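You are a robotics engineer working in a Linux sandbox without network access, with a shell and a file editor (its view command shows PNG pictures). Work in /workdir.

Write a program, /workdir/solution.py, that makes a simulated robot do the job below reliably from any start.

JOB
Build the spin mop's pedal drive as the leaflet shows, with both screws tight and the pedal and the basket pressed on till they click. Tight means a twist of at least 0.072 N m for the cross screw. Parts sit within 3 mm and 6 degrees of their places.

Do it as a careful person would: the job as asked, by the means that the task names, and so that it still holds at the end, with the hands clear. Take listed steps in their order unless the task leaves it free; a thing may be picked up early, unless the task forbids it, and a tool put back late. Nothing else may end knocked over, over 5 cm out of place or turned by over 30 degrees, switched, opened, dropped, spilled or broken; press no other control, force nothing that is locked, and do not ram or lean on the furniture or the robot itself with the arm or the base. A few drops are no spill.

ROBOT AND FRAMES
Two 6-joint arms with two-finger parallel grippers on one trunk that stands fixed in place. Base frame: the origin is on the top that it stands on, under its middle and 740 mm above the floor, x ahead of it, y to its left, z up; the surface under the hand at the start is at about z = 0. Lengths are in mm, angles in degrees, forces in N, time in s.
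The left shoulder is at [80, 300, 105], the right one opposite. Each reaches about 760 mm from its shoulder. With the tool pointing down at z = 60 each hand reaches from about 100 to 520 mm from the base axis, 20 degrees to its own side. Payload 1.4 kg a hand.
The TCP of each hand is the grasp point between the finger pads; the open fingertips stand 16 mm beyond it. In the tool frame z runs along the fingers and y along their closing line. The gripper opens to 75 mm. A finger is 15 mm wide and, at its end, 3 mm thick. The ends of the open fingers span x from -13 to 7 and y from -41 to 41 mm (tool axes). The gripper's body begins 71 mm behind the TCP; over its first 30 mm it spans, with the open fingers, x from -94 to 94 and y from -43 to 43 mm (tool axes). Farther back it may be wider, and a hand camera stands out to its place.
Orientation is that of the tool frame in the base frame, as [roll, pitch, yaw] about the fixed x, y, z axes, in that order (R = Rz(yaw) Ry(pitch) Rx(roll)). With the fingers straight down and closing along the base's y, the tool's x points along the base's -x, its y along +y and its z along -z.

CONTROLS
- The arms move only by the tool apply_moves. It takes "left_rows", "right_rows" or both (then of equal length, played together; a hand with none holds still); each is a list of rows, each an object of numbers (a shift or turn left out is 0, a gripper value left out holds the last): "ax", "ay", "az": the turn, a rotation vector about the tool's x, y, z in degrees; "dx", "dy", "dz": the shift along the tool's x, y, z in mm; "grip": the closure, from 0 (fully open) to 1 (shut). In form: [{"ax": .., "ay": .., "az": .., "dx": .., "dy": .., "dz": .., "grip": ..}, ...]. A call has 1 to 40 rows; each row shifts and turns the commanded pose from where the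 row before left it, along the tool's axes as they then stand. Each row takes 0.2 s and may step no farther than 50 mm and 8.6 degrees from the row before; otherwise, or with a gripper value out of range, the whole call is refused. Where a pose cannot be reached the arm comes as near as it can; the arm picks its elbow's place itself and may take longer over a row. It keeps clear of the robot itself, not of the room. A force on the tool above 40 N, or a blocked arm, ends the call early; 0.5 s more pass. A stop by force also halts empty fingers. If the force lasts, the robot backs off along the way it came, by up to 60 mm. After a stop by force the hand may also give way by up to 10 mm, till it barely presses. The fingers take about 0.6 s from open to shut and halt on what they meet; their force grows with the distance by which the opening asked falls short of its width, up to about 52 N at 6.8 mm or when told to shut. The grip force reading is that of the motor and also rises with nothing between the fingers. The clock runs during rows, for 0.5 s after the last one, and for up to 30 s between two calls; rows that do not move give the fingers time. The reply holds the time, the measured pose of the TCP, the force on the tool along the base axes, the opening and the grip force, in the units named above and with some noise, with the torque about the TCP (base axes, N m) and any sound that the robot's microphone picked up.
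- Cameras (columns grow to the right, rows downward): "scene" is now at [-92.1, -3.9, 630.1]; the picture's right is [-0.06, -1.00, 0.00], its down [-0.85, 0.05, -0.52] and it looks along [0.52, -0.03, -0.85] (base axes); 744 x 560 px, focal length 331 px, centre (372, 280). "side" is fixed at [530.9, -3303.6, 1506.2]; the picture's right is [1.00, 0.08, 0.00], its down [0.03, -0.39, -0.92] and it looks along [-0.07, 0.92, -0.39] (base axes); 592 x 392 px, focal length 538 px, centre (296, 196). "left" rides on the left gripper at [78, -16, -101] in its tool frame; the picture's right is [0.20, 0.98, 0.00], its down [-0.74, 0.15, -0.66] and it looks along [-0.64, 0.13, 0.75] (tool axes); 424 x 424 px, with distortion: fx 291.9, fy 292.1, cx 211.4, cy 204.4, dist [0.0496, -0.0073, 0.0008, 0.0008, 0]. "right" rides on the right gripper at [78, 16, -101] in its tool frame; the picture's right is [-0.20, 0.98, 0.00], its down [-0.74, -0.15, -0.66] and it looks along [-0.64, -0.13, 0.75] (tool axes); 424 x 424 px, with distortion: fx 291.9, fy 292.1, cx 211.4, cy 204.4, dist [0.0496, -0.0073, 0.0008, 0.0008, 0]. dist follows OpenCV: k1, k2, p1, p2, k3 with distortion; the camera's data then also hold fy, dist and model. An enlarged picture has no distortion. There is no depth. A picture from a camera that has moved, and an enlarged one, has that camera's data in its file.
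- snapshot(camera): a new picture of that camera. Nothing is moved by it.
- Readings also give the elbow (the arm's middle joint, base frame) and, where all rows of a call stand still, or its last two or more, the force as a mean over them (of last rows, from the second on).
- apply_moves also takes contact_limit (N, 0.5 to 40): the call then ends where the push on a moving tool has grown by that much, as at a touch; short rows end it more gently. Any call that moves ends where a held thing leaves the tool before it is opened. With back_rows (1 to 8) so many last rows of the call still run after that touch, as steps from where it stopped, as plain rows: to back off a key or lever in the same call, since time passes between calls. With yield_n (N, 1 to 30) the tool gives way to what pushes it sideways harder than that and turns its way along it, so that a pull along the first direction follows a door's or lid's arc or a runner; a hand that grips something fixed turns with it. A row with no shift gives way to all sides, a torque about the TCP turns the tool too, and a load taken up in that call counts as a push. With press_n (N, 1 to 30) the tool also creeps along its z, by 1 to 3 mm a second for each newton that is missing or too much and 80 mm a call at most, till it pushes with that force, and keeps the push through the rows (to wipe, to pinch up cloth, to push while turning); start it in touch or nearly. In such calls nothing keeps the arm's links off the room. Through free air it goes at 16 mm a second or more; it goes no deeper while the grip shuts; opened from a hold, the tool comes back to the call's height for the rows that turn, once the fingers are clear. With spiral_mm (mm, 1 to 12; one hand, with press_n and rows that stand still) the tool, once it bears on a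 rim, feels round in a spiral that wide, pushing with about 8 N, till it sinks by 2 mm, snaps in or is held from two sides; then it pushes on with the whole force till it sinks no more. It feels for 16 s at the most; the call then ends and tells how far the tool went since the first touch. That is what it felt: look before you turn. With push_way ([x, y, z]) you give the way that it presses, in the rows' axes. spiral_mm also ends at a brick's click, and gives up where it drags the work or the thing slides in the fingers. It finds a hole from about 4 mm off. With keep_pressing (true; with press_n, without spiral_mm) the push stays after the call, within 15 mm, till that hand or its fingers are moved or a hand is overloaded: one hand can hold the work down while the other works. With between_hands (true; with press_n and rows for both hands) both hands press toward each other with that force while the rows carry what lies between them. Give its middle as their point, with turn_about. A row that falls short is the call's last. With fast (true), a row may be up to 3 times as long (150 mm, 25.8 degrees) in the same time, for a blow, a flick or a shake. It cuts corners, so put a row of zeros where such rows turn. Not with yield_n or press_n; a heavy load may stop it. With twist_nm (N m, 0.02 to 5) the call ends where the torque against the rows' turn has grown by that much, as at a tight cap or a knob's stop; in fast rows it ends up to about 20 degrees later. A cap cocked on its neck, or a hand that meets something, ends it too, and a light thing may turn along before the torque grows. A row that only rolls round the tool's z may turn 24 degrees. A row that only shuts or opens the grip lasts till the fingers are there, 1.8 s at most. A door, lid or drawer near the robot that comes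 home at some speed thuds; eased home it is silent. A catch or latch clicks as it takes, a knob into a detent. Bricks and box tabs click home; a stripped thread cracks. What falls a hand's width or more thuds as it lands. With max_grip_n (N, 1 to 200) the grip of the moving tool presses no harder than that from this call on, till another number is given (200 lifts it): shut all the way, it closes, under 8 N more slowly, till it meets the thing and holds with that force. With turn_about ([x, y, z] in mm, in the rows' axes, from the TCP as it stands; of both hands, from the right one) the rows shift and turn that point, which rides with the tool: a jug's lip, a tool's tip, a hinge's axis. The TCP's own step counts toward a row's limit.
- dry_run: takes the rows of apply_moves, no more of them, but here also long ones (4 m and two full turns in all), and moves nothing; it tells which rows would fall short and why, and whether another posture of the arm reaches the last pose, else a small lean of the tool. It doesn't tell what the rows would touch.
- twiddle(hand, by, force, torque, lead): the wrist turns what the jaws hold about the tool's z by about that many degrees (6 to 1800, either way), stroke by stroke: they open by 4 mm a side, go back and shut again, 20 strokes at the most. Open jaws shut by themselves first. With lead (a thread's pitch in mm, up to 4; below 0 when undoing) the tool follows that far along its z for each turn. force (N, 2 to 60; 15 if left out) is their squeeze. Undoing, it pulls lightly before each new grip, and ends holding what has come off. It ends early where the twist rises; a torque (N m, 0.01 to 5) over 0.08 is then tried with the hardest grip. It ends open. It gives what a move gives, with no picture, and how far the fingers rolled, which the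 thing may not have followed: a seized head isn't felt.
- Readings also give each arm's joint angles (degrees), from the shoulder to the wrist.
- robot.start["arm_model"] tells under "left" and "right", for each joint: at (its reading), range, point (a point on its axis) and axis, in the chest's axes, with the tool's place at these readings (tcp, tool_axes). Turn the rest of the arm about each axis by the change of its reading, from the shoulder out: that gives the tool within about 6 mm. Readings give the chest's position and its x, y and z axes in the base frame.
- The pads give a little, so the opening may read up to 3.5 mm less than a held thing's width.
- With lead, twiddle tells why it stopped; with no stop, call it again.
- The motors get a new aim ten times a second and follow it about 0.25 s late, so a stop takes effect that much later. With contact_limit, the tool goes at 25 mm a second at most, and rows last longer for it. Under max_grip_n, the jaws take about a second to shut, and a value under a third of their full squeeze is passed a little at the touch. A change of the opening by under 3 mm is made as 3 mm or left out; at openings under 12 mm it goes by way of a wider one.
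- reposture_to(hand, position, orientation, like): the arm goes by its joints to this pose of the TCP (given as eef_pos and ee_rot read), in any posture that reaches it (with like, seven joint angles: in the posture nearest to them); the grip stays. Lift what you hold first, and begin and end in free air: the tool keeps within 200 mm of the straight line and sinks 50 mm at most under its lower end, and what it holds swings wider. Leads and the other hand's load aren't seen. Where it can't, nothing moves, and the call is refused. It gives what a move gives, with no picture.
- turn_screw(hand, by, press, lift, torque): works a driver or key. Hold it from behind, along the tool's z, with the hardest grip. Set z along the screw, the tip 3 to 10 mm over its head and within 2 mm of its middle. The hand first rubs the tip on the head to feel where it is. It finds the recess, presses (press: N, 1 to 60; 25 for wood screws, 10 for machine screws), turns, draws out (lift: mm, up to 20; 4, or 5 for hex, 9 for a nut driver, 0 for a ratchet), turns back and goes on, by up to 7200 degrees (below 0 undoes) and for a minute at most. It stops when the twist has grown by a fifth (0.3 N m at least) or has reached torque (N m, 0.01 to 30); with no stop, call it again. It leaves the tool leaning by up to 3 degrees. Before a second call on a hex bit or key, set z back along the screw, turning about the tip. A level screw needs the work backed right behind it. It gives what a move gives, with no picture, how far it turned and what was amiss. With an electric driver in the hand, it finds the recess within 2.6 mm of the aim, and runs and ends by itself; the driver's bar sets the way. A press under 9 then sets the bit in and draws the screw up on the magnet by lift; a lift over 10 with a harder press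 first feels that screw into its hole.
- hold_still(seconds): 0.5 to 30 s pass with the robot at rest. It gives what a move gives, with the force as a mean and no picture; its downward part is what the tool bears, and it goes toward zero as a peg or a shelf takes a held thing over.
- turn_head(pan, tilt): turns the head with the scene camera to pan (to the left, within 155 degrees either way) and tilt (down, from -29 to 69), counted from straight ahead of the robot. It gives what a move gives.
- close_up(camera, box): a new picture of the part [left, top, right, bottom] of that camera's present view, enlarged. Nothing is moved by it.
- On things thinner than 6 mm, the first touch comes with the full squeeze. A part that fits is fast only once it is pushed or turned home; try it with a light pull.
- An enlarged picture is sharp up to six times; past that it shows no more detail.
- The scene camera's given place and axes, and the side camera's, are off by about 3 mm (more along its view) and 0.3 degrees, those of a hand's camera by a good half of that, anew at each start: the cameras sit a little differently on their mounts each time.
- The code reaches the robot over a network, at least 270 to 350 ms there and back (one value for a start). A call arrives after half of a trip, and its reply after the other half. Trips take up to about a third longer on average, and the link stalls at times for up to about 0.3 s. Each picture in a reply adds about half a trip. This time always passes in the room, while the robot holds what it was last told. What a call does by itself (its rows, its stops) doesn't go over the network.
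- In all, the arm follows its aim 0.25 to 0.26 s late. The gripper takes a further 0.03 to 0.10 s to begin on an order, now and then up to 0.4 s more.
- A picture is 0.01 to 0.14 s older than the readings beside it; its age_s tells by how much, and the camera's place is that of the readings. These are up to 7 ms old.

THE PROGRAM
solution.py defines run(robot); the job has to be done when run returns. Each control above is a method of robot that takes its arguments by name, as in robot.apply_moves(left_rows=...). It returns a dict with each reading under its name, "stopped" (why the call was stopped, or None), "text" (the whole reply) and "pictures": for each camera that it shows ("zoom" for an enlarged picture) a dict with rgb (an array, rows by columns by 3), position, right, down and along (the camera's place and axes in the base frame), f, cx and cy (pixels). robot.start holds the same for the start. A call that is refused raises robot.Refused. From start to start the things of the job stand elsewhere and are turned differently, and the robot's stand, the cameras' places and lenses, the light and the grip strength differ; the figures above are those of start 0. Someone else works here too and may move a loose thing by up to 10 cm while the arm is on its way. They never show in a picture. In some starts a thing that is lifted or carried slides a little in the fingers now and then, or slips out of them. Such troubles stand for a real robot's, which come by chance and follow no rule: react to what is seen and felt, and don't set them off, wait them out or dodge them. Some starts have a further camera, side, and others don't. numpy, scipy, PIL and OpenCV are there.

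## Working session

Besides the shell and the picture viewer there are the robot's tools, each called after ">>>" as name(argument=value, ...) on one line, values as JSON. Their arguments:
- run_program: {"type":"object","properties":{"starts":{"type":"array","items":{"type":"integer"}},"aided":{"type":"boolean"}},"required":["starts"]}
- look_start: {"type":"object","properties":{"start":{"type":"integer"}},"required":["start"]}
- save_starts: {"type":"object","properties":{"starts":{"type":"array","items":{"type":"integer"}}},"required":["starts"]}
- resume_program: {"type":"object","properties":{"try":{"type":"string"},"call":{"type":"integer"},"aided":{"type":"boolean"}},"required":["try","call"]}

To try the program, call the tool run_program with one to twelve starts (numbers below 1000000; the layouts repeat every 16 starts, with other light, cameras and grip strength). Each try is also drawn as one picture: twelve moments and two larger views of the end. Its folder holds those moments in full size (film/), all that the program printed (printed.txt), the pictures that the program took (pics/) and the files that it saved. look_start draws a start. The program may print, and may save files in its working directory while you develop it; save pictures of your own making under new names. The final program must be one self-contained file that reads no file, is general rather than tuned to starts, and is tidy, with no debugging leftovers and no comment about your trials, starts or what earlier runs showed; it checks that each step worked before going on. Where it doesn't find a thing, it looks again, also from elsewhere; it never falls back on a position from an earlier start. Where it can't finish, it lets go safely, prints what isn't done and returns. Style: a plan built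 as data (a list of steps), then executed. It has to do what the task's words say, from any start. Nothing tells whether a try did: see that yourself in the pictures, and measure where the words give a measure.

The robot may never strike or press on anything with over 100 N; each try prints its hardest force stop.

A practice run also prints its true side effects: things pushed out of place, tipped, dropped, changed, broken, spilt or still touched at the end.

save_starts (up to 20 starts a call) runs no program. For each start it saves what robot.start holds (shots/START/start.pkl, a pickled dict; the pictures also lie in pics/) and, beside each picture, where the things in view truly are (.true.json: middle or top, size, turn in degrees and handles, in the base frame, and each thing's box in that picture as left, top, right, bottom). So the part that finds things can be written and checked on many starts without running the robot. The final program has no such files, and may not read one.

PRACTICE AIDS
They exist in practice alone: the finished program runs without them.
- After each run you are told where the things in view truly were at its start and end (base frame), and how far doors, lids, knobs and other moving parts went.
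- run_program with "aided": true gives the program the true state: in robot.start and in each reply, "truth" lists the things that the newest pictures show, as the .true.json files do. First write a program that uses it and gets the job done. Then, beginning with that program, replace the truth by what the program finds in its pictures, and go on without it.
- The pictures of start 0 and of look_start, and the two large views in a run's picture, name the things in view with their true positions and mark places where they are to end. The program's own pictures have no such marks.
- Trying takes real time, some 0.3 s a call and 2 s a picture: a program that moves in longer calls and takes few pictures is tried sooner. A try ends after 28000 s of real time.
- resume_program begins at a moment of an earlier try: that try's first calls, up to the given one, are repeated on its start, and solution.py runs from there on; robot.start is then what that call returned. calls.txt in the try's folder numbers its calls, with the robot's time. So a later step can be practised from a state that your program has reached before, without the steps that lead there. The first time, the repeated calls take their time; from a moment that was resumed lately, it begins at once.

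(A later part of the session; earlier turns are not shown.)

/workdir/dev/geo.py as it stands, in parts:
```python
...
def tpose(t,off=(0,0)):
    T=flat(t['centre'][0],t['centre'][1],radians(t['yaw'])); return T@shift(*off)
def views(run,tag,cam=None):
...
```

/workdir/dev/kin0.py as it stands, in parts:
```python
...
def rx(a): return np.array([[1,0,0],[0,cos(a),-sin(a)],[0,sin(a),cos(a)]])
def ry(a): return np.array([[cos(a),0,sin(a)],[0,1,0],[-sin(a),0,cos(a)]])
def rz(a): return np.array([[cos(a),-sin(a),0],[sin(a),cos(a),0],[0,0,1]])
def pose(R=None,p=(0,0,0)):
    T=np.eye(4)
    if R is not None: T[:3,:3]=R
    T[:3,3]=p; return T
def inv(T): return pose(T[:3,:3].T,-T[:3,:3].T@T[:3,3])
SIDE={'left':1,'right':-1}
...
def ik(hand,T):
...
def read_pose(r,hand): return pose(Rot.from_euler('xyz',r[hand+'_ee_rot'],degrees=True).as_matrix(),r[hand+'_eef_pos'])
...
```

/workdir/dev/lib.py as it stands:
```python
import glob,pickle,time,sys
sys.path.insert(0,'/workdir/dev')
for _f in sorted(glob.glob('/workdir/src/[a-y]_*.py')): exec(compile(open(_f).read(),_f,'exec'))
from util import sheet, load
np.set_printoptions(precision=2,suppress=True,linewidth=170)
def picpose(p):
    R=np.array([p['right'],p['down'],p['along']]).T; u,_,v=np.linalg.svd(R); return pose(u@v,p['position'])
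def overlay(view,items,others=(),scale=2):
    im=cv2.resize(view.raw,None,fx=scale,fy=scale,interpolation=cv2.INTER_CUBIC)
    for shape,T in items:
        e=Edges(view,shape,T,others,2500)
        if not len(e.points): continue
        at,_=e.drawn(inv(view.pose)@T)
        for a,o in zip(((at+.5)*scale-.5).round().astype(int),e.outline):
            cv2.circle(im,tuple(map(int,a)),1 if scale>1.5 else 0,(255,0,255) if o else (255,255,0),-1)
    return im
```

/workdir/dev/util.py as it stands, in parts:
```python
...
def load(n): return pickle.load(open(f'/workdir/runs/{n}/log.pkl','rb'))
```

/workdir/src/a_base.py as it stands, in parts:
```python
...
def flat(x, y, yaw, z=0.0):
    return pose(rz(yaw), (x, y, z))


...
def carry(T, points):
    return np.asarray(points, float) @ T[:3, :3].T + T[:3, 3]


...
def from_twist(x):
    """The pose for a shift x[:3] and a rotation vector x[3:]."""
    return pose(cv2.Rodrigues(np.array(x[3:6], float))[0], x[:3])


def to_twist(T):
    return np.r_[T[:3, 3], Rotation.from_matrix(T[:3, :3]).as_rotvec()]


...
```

```bash
cd /workdir/dev; cat > kc.py <<'E'
from geo import *
import kin0
from scipy.optimize import least_squares
res=pickle.load(open('poses2.pkl','rb'))
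def chain(hand,q,extra=None):
    R=rz(q[0]); p=np.array([60,300*kin0.SIDE[hand],105.]); P=[p];A=[UP]; p=p+R@[20,0,0]
    P.append(p);A.append(R[:,1]); R=R@ry(q[1]); p=p+R@[0,0,264]
    P.append(p);A.append(R[:,1]); R=R@ry(q[2]); p=p+R@[245,0,60]
    P.append(p);A.append(R[:,1]); R=R@ry(q[3]); p=p+R@[0,0,-74]
    P.append(p);A.append(R[:,0]); R=R@rx(q[4]); P.append(p);A.append(R[:,2]); R=R@rz(q[5]); p=p+R@[-44,0,-166.3]
    return pose(R@kin0.DOWN,p),np.array(P),np.array(A)
def grav(hand,q):
    T,P,A=chain(hand,q)
    m=[(1.47,(P[1]+P[2])/2,1),(0.98,(P[2]+P[3])/2,2),(0.47,(P[3]+P[4])/2,3),(0.4,P[4],4),(0.7,carry(T,[-40,0,-95]),5)]
    return np.array([sum(mm*9.81e-3*np.cross(c-P[j],-UP)@A[j] for mm,c,k in m if k>=j) for j in range(6)])
data={}
for run in ['007_start0','007_start3','007_start9']:
    for h in ['left','right']:
        D=[]; mounts=[]
        for k,tag in enumerate(['gear housing','gear cover']):
            V,tr=views(run,tag,h)
            for v in V:
                Tr=kin0.read_pose(v.l['read'],h); mounts.append(to_twist(inv(Tr)@v.pose))
                D.append([k,v,res[run,v.i],tpose(tr[tag],(0,29) if k==0 else (0,0))])
        M=from_twist(np.median(mounts,0))
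        for d in D:
            q=kin0.ik(h,d[1].pose@inv(M)); d+= [q,grav(h,q),q-d[1].l['cmd'][h]]
        data[run,h]=(M,D)
        if run.endswith('0'): print(h,M.round(4))
def model(mode):
  for run in ['007_start0','007_start3','007_start9']:
    n=30
    def resid(x,full=False):
        out=[]
        for a,h in enumerate(['left','right']):
            M,D=data[run,h]; y=x[6+a*n:6+(a+1)*n]
            for k,v,loc,T0,q,g,lag in D:
                dq=y[:6]+y[6:12]*g*('sag' in mode)+y[18:24]*np.tanh(g/[1,.3,.3,.05,.05,.01])*('play' in mode)+y[24:30]*np.tanh(degrees(lag)/.15)*('lag' in mode)
                C=chain(h,q+radians(dq))[0]@M@from_twist(np.r_[y[12:15],radians(y[15:18])])
                O=T0@flat(x[3*k],x[3*k+1],radians(x[3*k+2]))
                e=to_twist(inv(O)@C@loc); out.append(np.r_[e[:3]/.5,degrees(e[3:])/.15])
        out=np.array(out)
        if full: return out*[.5,.5,.5,.15,.15,.15]
        return np.r_[out.ravel(),x/np.r_[[.4,.4,.4]*2,([3]*6+[1,.3,.3,1,1,1]+[2,2,2,.2,.2,.2]+[1]*12)*2]]
    s=least_squares(resid,np.zeros(6+2*n),loss='soft_l1'); r=resid(s.x,True)
    print(mode,run,'res',1.48*np.median(np.abs(r),0))
    for a in range(2):
        y=s.x[6+a*n:6+(a+1)*n]; print('    off',y[:6],'sag',y[6:12],'mnt',y[12:18],*(['play',y[18:24]] if 'play' in mode else []),*(['lag',y[24:]] if 'lag' in mode else []))
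if __name__=='__main__':
  for m in ['','sag','sag play lag']: model(m)
E
time python3 kc.py
```

```text
left [[   0.2    -0.74   -0.64   77.46]
 [   0.98    0.15    0.13  -15.16]
 [  -0.     -0.66    0.75 -101.84]
 [   0.      0.      0.      1.  ]]
right [[  -0.2    -0.74   -0.64   77.85]
 [   0.98   -0.15   -0.13   15.78]
 [  -0.     -0.66    0.75 -100.17]
 [   0.      0.      0.      1.  ]]
 007_start0 res [0.77 0.49 0.56 0.17 0.24 0.21]
    off [ 2.15  0.26  0.17  1.57  1.15 -1.75] sag [-0.  0.  0.  0. -0.  0.] mnt [-1.06 -1.71 -1.85 -0.32  0.    0.04]
    off [ 2.06 -0.13  0.39 -4.53  0.41 -1.9 ] sag [-0. -0.  0. -0.  0.  0.] mnt [ 2.1   1.05 -2.18 -0.32  0.02 -0.02]
 007_start3 res [0.49 0.36 0.9  0.12 0.17 0.21]
    off [ 0.98  0.58 -0.29  1.23 -0.35  2.03] sag [ 0.  0. -0.  0.  0. -0.] mnt [-0.75 -0.16 -1.87 -0.25  0.07  0.07]
    off [ 0.58 -0.4   0.8  -1.92 -0.13  3.41] sag [ 0.  0. -0. -0. -0.  0.] mnt [-0.39  0.53 -4.39 -0.11 -0.02 -0.02]
 007_start9 res [0.51 0.56 0.54 0.23 0.13 0.2 ]
    off [ 0.58 -0.5   1.31 -1.55 -0.63  4.8 ] sag [ 0.  0. -0. -0. -0. -0.] mnt [-2.   -0.25 -0.51 -0.12  0.02  0.04]
    off [ 0.27 -0.29  0.73 -1.68 -0.83  0.81] sag [-0.  0.  0.  0. -0. -0.] mnt [ 1.95  2.83 -1.96 -0.08 -0.12 -0.18]
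sag 007_start0 res [0.84 0.47 0.41 0.25 0.31 0.26]
    off [ 1.47  1.47 -1.64  1.59  1.16 -1.71] sag [-0.   -0.06  0.2  -0.38 -1.6   0.36] mnt [-1.08 -1.62 -2.36 -0.36  0.01  0.05]
    off [ 1.38 -2.24  2.   -5.11  0.5  -1.81] sag [0.   0.14 0.01 0.01 0.67 0.83] mnt [ 2.64  2.13 -3.29 -0.35 -0.01 -0.05]
sag 007_start3 res [0.54 0.35 0.53 0.18 0.22 0.22]
    off [ 0.79 -0.06 -3.76  1.58 -0.31  2.07] sag [0.   0.06 0.6  0.03 0.45 0.44] mnt [-1.   -1.12 -0.17 -0.18  0.07  0.08]
    off [ 0.71 -1.15  4.27 -2.39 -0.15  3.27] sag [-0.    0.06 -0.52  0.44 -0.23  0.24] mnt [-0.54  1.59 -5.5  -0.13 -0.01 -0.01]
sag 007_start9 res [0.48 0.39 0.48 0.19 0.21 0.21]
    off [ 0.55 -1.42  2.2  -1.48 -0.7   4.78] sag [ 0.    0.1  -0.16  0.65  0.28  0.27] mnt [-2.23 -0.63  0.2  -0.13  0.07  0.09]
    off [ 0.47 -0.89  1.44 -1.7  -0.85  0.66] sag [ 0.    0.04 -0.09  0.29  0.5   0.2 ] mnt [ 1.8   2.67 -1.5  -0.05 -0.11 -0.16]
sag play lag 007_start0 res [0.36 0.56 0.4  0.28 0.26 0.09]
    off [ 1.31  1.42 -1.6   1.84  1.12 -1.8 ] sag [ 0.   -0.05  0.16 -0.45 -0.64  0.  ] mnt [-1.33 -2.26 -2.12 -0.33 -0.    0.04] play [-0.    0.14 -0.16 -0.03 -0.11  0.08] lag [ 0.16  0.03 -0.1  -0.    0.08  0.08]
    off [ 1.16 -2.17  2.28 -4.88  0.43 -1.9 ] sag [ 0.    0.15 -0.02 -0.09 -0.06  0.02] mnt [ 2.56  2.76 -4.51 -0.4   0.03 -0.01] play [-0.   -0.2   0.21 -0.36  0.17  0.31] lag [ 0.04 -0.02 -0.07 -0.07 -0.05  0.02]
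sag play lag 007_start3 res [0.28 0.3  0.51 0.15 0.16 0.11]
    off [ 0.83  0.08 -3.31  1.35 -0.33  2.07] sag [ 0.    0.05  0.58 -0.24  0.02  0.04] mnt [-1.14 -0.37 -0.47 -0.22  0.06  0.07] play [-0.    0.01 -0.25  0.18  0.06  0.04] lag [ 0.18  0.01 -0.04 -0.04  0.01  0.01]
    off [ 0.68 -0.98  3.63 -2.42 -0.17  3.27] sag [ 0.    0.06 -0.47  0.31  0.14  0.  ] mnt [-0.6   1.67 -5.57 -0.14 -0.01 -0.01] play [ 0.   -0.1   0.27  0.07 -0.08  0.21] lag [ 0.04  0.04  0.   -0.02  0.03  0.03]
sag play lag 007_start9 res [0.33 0.33 0.35 0.15 0.19 0.11]
    off [ 0.5  -1.2   2.08 -1.5  -0.7   4.78] sag [-0.    0.09 -0.18  0.42  0.27  0.01] mnt [-2.27 -0.51 -0.12 -0.18  0.09  0.12] play [-0.   -0.12  0.19  0.07  0.09  0.09] lag [ 0.12  0.06  0.05  0.06 -0.02  0.07]
    off [ 0.43 -0.83  1.14 -1.71 -0.84  0.68] sag [ 0.    0.05 -0.06  0.06  0.21 -0.  ] mnt [ 1.89  2.81 -1.35 -0.08 -0.1  -0.15] play [ 0.   -0.09  0.12  0.1   0.04  0.02] lag [ 0.11  0.02  0.    0.02 -0.    0.04]
real	1m12.700s
user	1m31.522s
sys	0m0.455s
```

```bash
cd /workdir && ls -la . src dev pics runs && wc -l src/*.py dev/*.py
```

```text
.:
total 48
drwxr-xr-x  8 agent agent 4096 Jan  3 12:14 .
drwxr-xr-x 22 root  root  4096 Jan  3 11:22 ..
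drwxr-xr-x  2 agent agent 4096 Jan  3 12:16 dev
-rw-r--r--  1 agent agent  899 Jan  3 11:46 k0.py
-rw-r--r--  1 agent agent  544 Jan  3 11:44 mont.py
drwxr-xr-x  2 agent agent 4096 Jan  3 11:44 pics
drwxr-xr-x 16 agent agent 4096 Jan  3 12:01 runs
drwxr-xr-x 18 agent agent 4096 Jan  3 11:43 shots
-rw-r--r--  1 agent agent 6388 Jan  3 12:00 solution.py
drwxr-xr-x  2 agent agent 4096 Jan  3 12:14 src
drwxr-xr-x  3 agent agent 4096 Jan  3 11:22 start0

dev:
total 92
drwxr-xr-x 2 agent agent  4096 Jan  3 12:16 .
drwxr-xr-x 8 agent agent  4096 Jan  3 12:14 ..
-rw-r--r-- 1 agent agent  2815 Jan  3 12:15 ba.py
-rw-r--r-- 1 agent agent  1439 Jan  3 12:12 bp.py
-rw-r--r-- 1 agent agent  1311 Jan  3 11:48 e1.py
-rw-r--r-- 1 agent agent  3924 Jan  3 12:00 e2.py
-rw-r--r-- 1 agent agent  3453 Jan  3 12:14 geo.py
-rw-r--r-- 1 agent agent  2740 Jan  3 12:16 kc.py
-rw-r--r-- 1 agent agent  2464 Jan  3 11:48 kin0.py
-rw-r--r-- 1 agent agent   835 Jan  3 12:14 lib.py
-rw-r--r-- 1 agent agent 22325 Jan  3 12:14 poses.pkl
-rw-r--r-- 1 agent agent 22325 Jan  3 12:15 poses2.pkl
-rw-r--r-- 1 agent agent   753 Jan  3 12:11 util.py

pics:
total 17116
drwxr-xr-x 2 agent agent    4096 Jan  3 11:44 .
drwxr-xr-x 8 agent agent    4096 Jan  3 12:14 ..
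-rw-r--r-- 1 agent agent 2895502 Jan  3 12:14 a.png
-rw-r--r-- 1 agent agent 2535653 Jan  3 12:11 b.png
-rw-r--r-- 1 agent agent 2789106 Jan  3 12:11 c.png
-rw-r--r-- 1 agent agent 2429526 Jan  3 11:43 m0.png
-rw-r--r-- 1 agent agent 2116990 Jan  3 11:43 m1.png
-rw-r--r-- 1 agent agent 2395464 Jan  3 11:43 m2.png
-rw-r--r-- 1 agent agent 2345996 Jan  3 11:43 m3.png

runs:
total 64
drwxr-xr-x 16 agent agent 4096 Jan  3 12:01 .
drwxr-xr-x  8 agent agent 4096 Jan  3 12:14 ..
drwxr-xr-x  4 agent agent 4096 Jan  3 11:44 002_start3
drwxr-xr-x  4 agent agent 4096 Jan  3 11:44 003_start3
drwxr-xr-x  4 agent agent 4096 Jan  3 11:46 004_start0
drwxr-xr-x  4 agent agent 4096 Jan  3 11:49 005_start0
drwxr-xr-x  4 agent agent 4096 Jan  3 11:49 005_start10
drwxr-xr-x  4 agent agent 4096 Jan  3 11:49 005_start2
drwxr-xr-x  4 agent agent 4096 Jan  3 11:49 005_start7
drwxr-xr-x  4 agent agent 4096 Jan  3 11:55 006_start0
drwxr-xr-x  4 agent agent 4096 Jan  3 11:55 006_start3
drwxr-xr-x  4 agent agent 4096 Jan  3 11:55 006_start7
drwxr-xr-x  4 agent agent 4096 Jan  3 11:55 006_start9
drwxr-xr-x  4 agent agent 4096 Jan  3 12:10 007_start0
drwxr-xr-x  4 agent agent 4096 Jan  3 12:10 007_start3
drwxr-xr-x  4 agent agent 4096 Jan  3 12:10 007_start9

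src:
total 32
drwxr-xr-x 2 agent agent  4096 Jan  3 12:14 .
drwxr-xr-x 8 agent agent  4096 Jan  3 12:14 ..
-rw-r--r-- 1 agent agent  1779 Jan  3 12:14 a_base.py
-rw-r--r-- 1 agent agent  4560 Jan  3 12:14 c_shape.py
-rw-r--r-- 1 agent agent 10580 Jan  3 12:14 e_see.py
   82 src/a_base.py
  102 src/c_shape.py
  199 src/e_see.py
   53 dev/ba.py
   14 dev/bp.py
   30 dev/e1.py
   70 dev/e2.py
   50 dev/geo.py
   50 dev/kc.py
   51 dev/kin0.py
   16 dev/lib.py
   13 dev/util.py
  730 total
```

```bash
cd /workdir && cat src/a_base.py src/c_shape.py src/e_see.py
```

```text
"""Builds the spin mop's pedal drive with two arms, a head camera and two hand cameras."""
import cv2
import numpy as np
from numpy import cos, degrees, pi, radians, sin
from numpy.linalg import norm
from scipy.ndimage import gaussian_filter1d, map_coordinates
from scipy.spatial.transform import Rotation

# ---------------------------------------------------------------- geometry

UP = np.array([0.0, 0.0, 1.0])


def rx(a):
    return np.array([[1, 0, 0], [0, cos(a), -sin(a)], [0, sin(a), cos(a)]])


def ry(a):
    return np.array([[cos(a), 0, sin(a)], [0, 1, 0], [-sin(a), 0, cos(a)]])


def rz(a):
    return np.array([[cos(a), -sin(a), 0], [sin(a), cos(a), 0], [0, 0, 1]])


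def pose(rot=None, at=(0, 0, 0)):
    T = np.eye(4)
    if rot is not None:
        T[:3, :3] = rot
    T[:3, 3] = at
    return T


def shift(x=0.0, y=0.0, z=0.0):
    return pose(None, (x, y, z))


def flat(x, y, yaw, z=0.0):
    return pose(rz(yaw), (x, y, z))


def raised(T, height):
    return shift(z=height) @ T


def inv(T):
    return pose(T[:3, :3].T, -T[:3, :3].T @ T[:3, 3])


def carry(T, points):
    return np.asarray(points, float) @ T[:3, :3].T + T[:3, 3]


def unit(v):
    return v / (norm(v, axis=-1, keepdims=True) + 1e-12)


def wrap(a, period=2 * pi):
    return (a + period / 2) % period - period / 2


def yaw_of(T):
    return np.arctan2(T[1, 0] - T[0, 1], T[0, 0] + T[1, 1])


def lean_of(T):
    return np.arccos(np.clip(T[2, 2], -1, 1))


def from_twist(x):
    """The pose for a shift x[:3] and a rotation vector x[3:]."""
    return pose(cv2.Rodrigues(np.array(x[3:6], float))[0], x[:3])


def to_twist(T):
    return np.r_[T[:3, 3], Rotation.from_matrix(T[:3, :3]).as_rotvec()]


def blend(A, B, share):
    return A @ from_twist(to_twist(inv(A) @ B) * share)


# ---------------------------------------------------------------- shapes and their edges

class Solid:
    """A convex prism or frustum between two counter-clockwise outlines."""

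    def __init__(self, low, high, z0, z1, smooth=False, edged=True, frame=np.eye(4)):
        n = len(low)
        a, b = carry(frame, np.c_[low, np.full(n, z0)]), carry(frame, np.c_[high, np.full(n, z1)])
        nxt, up = (np.arange(n) + 1) % n, frame[:3, 2]
        sides = unit(np.cross(a[nxt] - a + b[nxt] - b, b - a))
        self.corners = np.r_[a, b]
        self.normals = np.r_[sides, [up, -up]]
        self.offsets = np.r_[(sides * a).sum(1), up @ b[0], -up @ a[0]]
        self.centre = self.corners.mean(0)
        self.radius = norm(self.corners - self.centre, axis=1).max()
        self.edges = []
        for i in range(n if edged else 0):
            self.edges += [(a[i], a[nxt[i]], sides[i], -up, False), (b[i], b[nxt[i]], sides[i], up, False),
                           (a[i], b[i], sides[i - 1], sides[i], smooth)]

    def contains(self, points, margin=0.0):
        return (points @ self.normals.T < self.offsets + margin).all(1)

    def blocks(self, points, ways, length):
        """Whether each ray from a point along its way meets the solid within the length."""
        to = self.centre - points
        along = (to * ways).sum(1)
        near = np.flatnonzero(((to * to).sum(1) - along ** 2 < self.radius ** 2) & (along > -self.radius))
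        hit = np.zeros(len(points), bool)
        gap, rate = self.offsets - points[near] @ self.normals.T, ways[near] @ self.normals.T
        rate[np.abs(rate) < 1e-9] = 1e-9
        t = gap / rate
        enter, leave = np.where(rate < 0, t, 0).max(1), np.where(rate > 0, t, np.inf).min(1)
        hit[near] = (enter < leave - 0.02) & (enter < (length[near] if np.ndim(length) else length))
        return hit


def rect(x0, x1, y0, y1):
    return np.array([[x0, y0], [x1, y0], [x1, y1], [x0, y1]], float)


def ring(x, y, r, n=24):
    a = np.arange(n) * 2 * pi / n
    return np.c_[x + r * cos(a), y + r * sin(a)]


def box(x0, x1, y0, y1, z0, z1, **options):
    return Solid(rect(x0, x1, y0, y1), rect(x0, x1, y0, y1), z0, z1, **options)


def cone(x, y, r0, r1, z0, z1, n=24, **options):
    return Solid(ring(x, y, r0, n), ring(x, y, r1, n), z0, z1, smooth=True, **options)


def tooth(root, tip, widths):
    """The outline of a tooth along +x, from its half widths at the root, the middle and the tip."""
    xs = [root - 0.6, (root + tip) / 2, tip]
    return np.array([[x, -w] for x, w in zip(xs, widths)] + [[x, w] for x, w in zip(xs[::-1], widths[::-1])])


def gear(teeth, root, tip, widths, z0, z1, phase=0.0):
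    outline = tooth(root, tip, widths)
    return [cone(0, 0, root, root, z0, z1, 48)] + [
        Solid(outline, outline, z0, z1, frame=flat(0, 0, phase + 2 * pi * k / teeth)) for k in range(teeth)]


def hole(x, y, z, r, n=24):
    """The edges of a round opening in a top face."""
    p = np.c_[ring(x, y, r, n), np.full(n, z)]
    return [(p[i - 1], p[i], unit([x, y, z] - (p[i - 1] + p[i]) / 2), UP, False) for i in range(n)]


class Shape:
    """A thing as a union of convex solids, with points spread along its outer edges."""

    def __init__(self, solids, colour, spacing, holes=()):
        self.solids, self.colour = solids, colour
        self.corners = np.concatenate([s.corners for s in solids])
        self.centre = (self.corners.min(0) + self.corners.max(0)) / 2
        self.radius = norm(self.corners - self.centre, axis=1).max()
        rows = []
        for is_hole, edges in ((0, [e for s in solids for e in s.edges]), (1, holes)):
            for a, b, n1, n2, smooth in edges:
                n = max(1, round(norm(b - a) / spacing))
                rows += [np.r_[a + (b - a) * (k + 0.5) / n, unit(b - a), n1, n2, smooth, is_hole] for k in range(n)]
        rows = np.array(rows)
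        points, n1, n2 = rows[:, :3], rows[:, 6:9], rows[:, 9:12]
        buried = np.zeros(len(rows), bool)
        for way in (n1 - 0.5 * n2, n2 - 0.5 * n1, n1 + n2):
            for solid in solids:
                buried |= solid.contains(points + 0.05 * way)
        rows = rows[~buried | (rows[:, 13] > 0)]
        self.points, self.tangents, self.n1, self.n2 = (rows[:, i:i + 3] for i in (0, 3, 6, 9))
        self.smooth, self.is_hole = rows[:, 12] > 0, rows[:, 13] > 0

    def blocks(self, points, ways, length):
        hit = np.zeros(len(points), bool)
        for solid in self.solids:
            hit |= solid.blocks(points, ways, length)
        return hit


# ---------------------------------------------------------------- pictures

def tint(colour, rgb):
    """How much white-balanced pixels (the table is 1, 1, 1) look like the colour, from 0 to 1."""
    r, g, b = rgb[..., 0], rgb[..., 1], rgb[..., 2]
    level = (r + g + b) / 3 + 0.05
    spread = (rgb.max(-1) - rgb.min(-1)) / level
    if colour == "teal":
        value = (np.minimum(g, b + 0.1 * level) - r - 1.5 * np.maximum(0, b - g - 0.12 * level)) / level / 0.55
    elif colour == "yellow":
        value = (np.minimum(r, g / 0.8) - b) / level / 0.9 * np.clip((g / (r + 0.01) - 0.66) / 0.08, 0, 1)
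    elif colour == "wood":
        value = (r - b) / level / 0.55 * np.clip((g / (r + 0.01) - 0.48) / 0.08, 0, 1)
    elif colour == "red":
        value = (r - 1.35 * np.maximum(g, b)) / level / 0.7
    elif colour == "blue":
        value = (b - np.maximum(r, 1.15 * g)) / level / 0.45
    elif colour == "black":
        value = (0.72 - level) / 0.3 * np.clip((0.55 - spread) / 0.2, 0, 1)
    else:
        value = (level - 1.05) / 0.25 * np.clip((0.45 - spread) / 0.2, 0, 1)
    return np.clip(value, 0, 1)


class View:
    """An undistorted picture with its lens; 'pose' is the best guess of where the camera stood."""

    def __init__(self, picture, where, white=None):
        self.raw = picture["rgb"]
        self.f, self.centre = float(picture["f"]), np.array([picture["cx"], picture["cy"]]) - 0.5
        self.size = np.array(self.raw.shape[1::-1])
        self.pose = where
        self.white = self.table_colour() if white is None else white
        self.rgb = self.raw.astype(np.float32) / self.white.astype(np.float32)
        self.tints = {}

    def table_colour(self):
        """The commonest grey that is not dark."""
        pixels = cv2.blur(self.raw, (5, 5))[::4, ::4].reshape(-1, 3).astype(float)
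        grey = pixels[(np.ptp(pixels, axis=1) < 0.22 * pixels.mean(1)) & (pixels.mean(1) > 75)]
        return np.median(grey, axis=0) if len(grey) > 50 else np.full(3, 135.0)

    def tinted(self, colour):
        if colour not in self.tints:
            self.tints[colour] = tint(colour, cv2.GaussianBlur(self.rgb, (0, 0), 0.8))
        return self.tints[colour]

    def pixel(self, local):
        return self.centre + self.f * local[..., :2] / np.maximum(local[..., 2:], 1.0)

    def project(self, points):
        return self.pixel(carry(inv(self.pose), points))

    def rays(self, pixels):
        offsets = (np.asarray(pixels, float) - self.centre) / self.f
        return np.concatenate([offsets, np.ones_like(offsets[..., :1])], -1) @ self.pose[:3, :3].T

    def on_level(self, pixels, z):
        ways = self.rays(pixels)
        return self.pose[:3, 3] + ways * ((z - self.pose[2, 3]) / np.minimum(ways[..., 2:], -1e-3))

    def holds(self, pixels, margin=3):
        return ((pixels > margin) & (pixels < self.size - 1 - margin)).all(-1)


def sample(image, pixels):
    """Bilinear values of the image at a grid of pixels."""
    grid = pixels.astype(np.float32)
    return cv2.remap(image, grid[..., 0], grid[..., 1], cv2.INTER_LINEAR, borderMode=cv2.BORDER_REPLICATE)


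class Edges:
    """The edge points of a shape at the pose T that a view shows, given other things that may hide them."""

    def __init__(self, view, shape, T, others=(), most=500):
        self.view, self.shape = view, shape
        eye = carry(inv(T), view.pose[:3, 3])
        ways = unit(eye - shape.points)
        f1, f2 = (shape.n1 * ways).sum(1), (shape.n2 * ways).sum(1)
        contour = f1 * f2 < 0
        use = np.where(shape.is_hole, f2 > 0.2, contour | ((f1 > 0) & (f2 > 0) & ~shape.smooth))
        use &= np.abs((shape.tangents * ways).sum(1)) < 0.97
        index = np.flatnonzero(use & view.holds(view.project(carry(T, shape.points))))
        if len(index) > 3 * most:
            index = index[np.linspace(0, len(index) - 1, 3 * most).astype(int)]
        self.expected = len(index)
        outward = unit(np.cross(shape.tangents[index], ways[index]))
        outward *= np.sign((outward * (shape.n1 + shape.n2)[index]).sum(1) + 1e-9)[:, None]
        points, ways = shape.points[index], ways[index]
        lifted = points + 0.12 * outward * contour[index, None] + 0.3 * ways
        distance = norm(eye - points, axis=1)
        shown = ~shape.blocks(lifted, ways, distance)
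        for other, place in others:
            into = inv(place) @ T
            shown[shown] = ~other.blocks(carry(into, lifted[shown]), ways[shown] @ into[:3, :3].T, distance[shown])
        keep = np.flatnonzero(shown)
        if len(keep) > most:
            keep = keep[np.linspace(0, len(keep) - 1, most).astype(int)]
        self.index = index[keep]
        self.points, self.outward = points[keep], outward[keep]
        beside = self.points + self.outward * (0.2 + 2.5 * distance[keep, None] / view.f) + 60 * ways[keep]
        self.outline = contour[self.index] & ~shape.is_hole[self.index] & ~shape.blocks(beside, -ways[keep], np.inf)

    def drawn(self, local):
        """Pixels and outward normals of the points, with the shape at this pose in the camera's frame."""
        at = self.view.pixel(carry(local, self.points))
        along = self.view.pixel(carry(local, self.points + 0.1 * self.shape.tangents[self.index])) - at
        normal = unit(along[:, ::-1] * [1, -1])
        out = self.view.pixel(carry(local, self.points + 0.1 * self.outward)) - at
        return at, normal * np.sign((normal * out).sum(1) + 1e-12)[:, None]

    def search(self, local, reach):
        """Looks along each point's normal for the picture's edge: its pixel, the normal and a weight."""
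        at, normal = self.drawn(local)
        steps = np.arange(-np.ceil(reach) - 4, np.ceil(reach) + 4.1, 0.5)
        line = at[:, None] + normal[:, None] * steps[:, None]
        side = (normal[:, ::-1] * [1, -1])[:, None]
        colours = sum(sample(self.view.rgb, line + k * side) for k in (-1, 0, 1)) / 3
        slope = norm(gaussian_filter1d(colours, 1.6, axis=1, order=1), axis=2) * 2
        score = slope / (slope + 0.12)
        if self.shape.colour:
            own = tint(self.shape.colour, gaussian_filter1d(colours, 1.0, axis=1))
            inner, outer = np.roll(own, 5, 1), np.roll(own, -5, 1)
            change = np.clip(inner - outer, 0, 1)
            gate = np.where(self.outline[:, None], 0.15 + 0.85 * change, 0.1 + 0.4 * np.maximum(inner, outer))
            score = score * gate
        peak = (slope >= np.roll(slope, 1, 1)) & (slope > np.roll(slope, -1, 1)) & (np.abs(steps) <= reach)
        best = np.argmax(score * peak * np.exp(-0.5 * (steps / (0.7 * reach)) ** 2), axis=1).clip(1, len(steps) - 2)
        rows = np.arange(len(at))
        left, mid, right = slope[rows, best - 1], slope[rows, best], slope[rows, best + 1]
        offset = steps[best] + 0.25 * np.clip((right - left) / np.maximum(2 * mid - left - right, 1e-6), -2, 2)
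        found = at + normal * offset[:, None]
        weight = score[rows, best] * peak[rows, best] * (mid > 0.012) * self.view.holds(found, 2)
        return found, normal, weight

    def terms(self, local, found, normal, weight, spread):
        """Normal equations for a twist of the shape in its own frame, and the points' misses in pixels."""
        p = carry(local, self.points)
        miss = ((found - self.view.pixel(p)) * normal).sum(1)
        pull = np.c_[normal, -(normal * p[:, :2]).sum(1) / p[:, 2]] * (self.view.f / p[:, 2:]) @ local[:3, :3]
        J = np.c_[pull, np.cross(self.points, pull)]
        w = weight * np.clip(1 - (miss / spread) ** 2, 0, 1) ** 2
        return (J.T * w) @ J, J.T @ (w * miss), miss


class Fit:
    """The outcome of fitting a shape to pictures: its pose, how well the edges agree, and their information."""

    def __init__(self, T, agreement, count, information):
        self.pose, self.agreement, self.count, self.information = T, agreement, count, information

    def good(self, agreement=0.6, count=30):
        return self.agreement >= agreement and self.count >= count


def fit(views, shape, start, spread, reach, others=()):
    """Refines a pose on the edges. 'spread' holds the start's doubt along and about the shape's own axes
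    (mm and degrees); 'reach' is how far, in mm, the edges are sought at first."""
    stiffness = np.diag(1 / np.r_[spread[:3], radians(spread[3:])] ** 2)
    T, agree, count, information = start, 0, 0, np.zeros((6, 6))
    for stage, share in enumerate((1, 0.7, 0.45, 0.25, 0.12, 0, 0)):
        if stage in (0, 2, 5):
            edges = [e for e in (Edges(v, shape, T, others) for v in views) if len(e.points) > 5]
        matches = []
        for e in edges:
            local = inv(e.view.pose) @ T
            pixels = max(2.5, min(45, share * reach * e.view.f / max(carry(local, shape.centre)[2], 50)))
            matches.append((e, e.search(local, pixels), pixels))
        for narrow in (1.6, 1.0, 0.7):
            information, push, agree, count = np.zeros((6, 6)), np.zeros(6), 0, 0
            for e, (found, normal, weight), pixels in matches:
                H, g, miss = e.terms(inv(e.view.pose) @ T, found, normal, weight, narrow * pixels)
                trust = min(1, 150 / len(miss)) / (0.15 * pixels) ** 2
                information, push = information + H * trust, push + g * trust
                agree += ((np.abs(miss) < 1.3) & (weight > 0.06))[e.outline].sum()
                count += e.outline.sum()
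            T = T @ from_twist(np.linalg.solve(information + stiffness, push - stiffness @ to_twist(inv(start) @ T)))
    return Fit(T, agree / max(count, 1), count, information)


def outline_match(view, shape, T, reach, others=()):
    """Slides the shape's outline over the picture by up to 'reach' mm; gives the best score and the slid pose."""
    edges = Edges(view, shape, T, others, 160)
    if edges.outline.sum() < 12:
        return 0.0, T
    local = inv(view.pose) @ T
    depth = carry(local, shape.centre)[2]
    at, normal = (x[edges.outline] for x in edges.drawn(local))
    span = reach * view.f / depth
    step = max(1.0, span / 14)
    offsets = np.stack(np.meshgrid(*[np.arange(-14, 15) * step] * 2), -1).reshape(-1, 2)
    offsets = offsets[norm(offsets, axis=1) <= span + 0.1]
    image = cv2.GaussianBlur(view.tinted(shape.colour), (0, 0), 0.6 * step)
    spots, gap = at + offsets[:, None], normal * (1 + 1.2 * step)
    scores = ((sample(image, spots - gap) - sample(image, spots + gap)) * view.holds(spots, 1)).mean(1)
    best = np.argmax(scores)
    return scores[best], pose(None, view.pose[:3, :2] @ offsets[best] * depth / view.f) @ T
```

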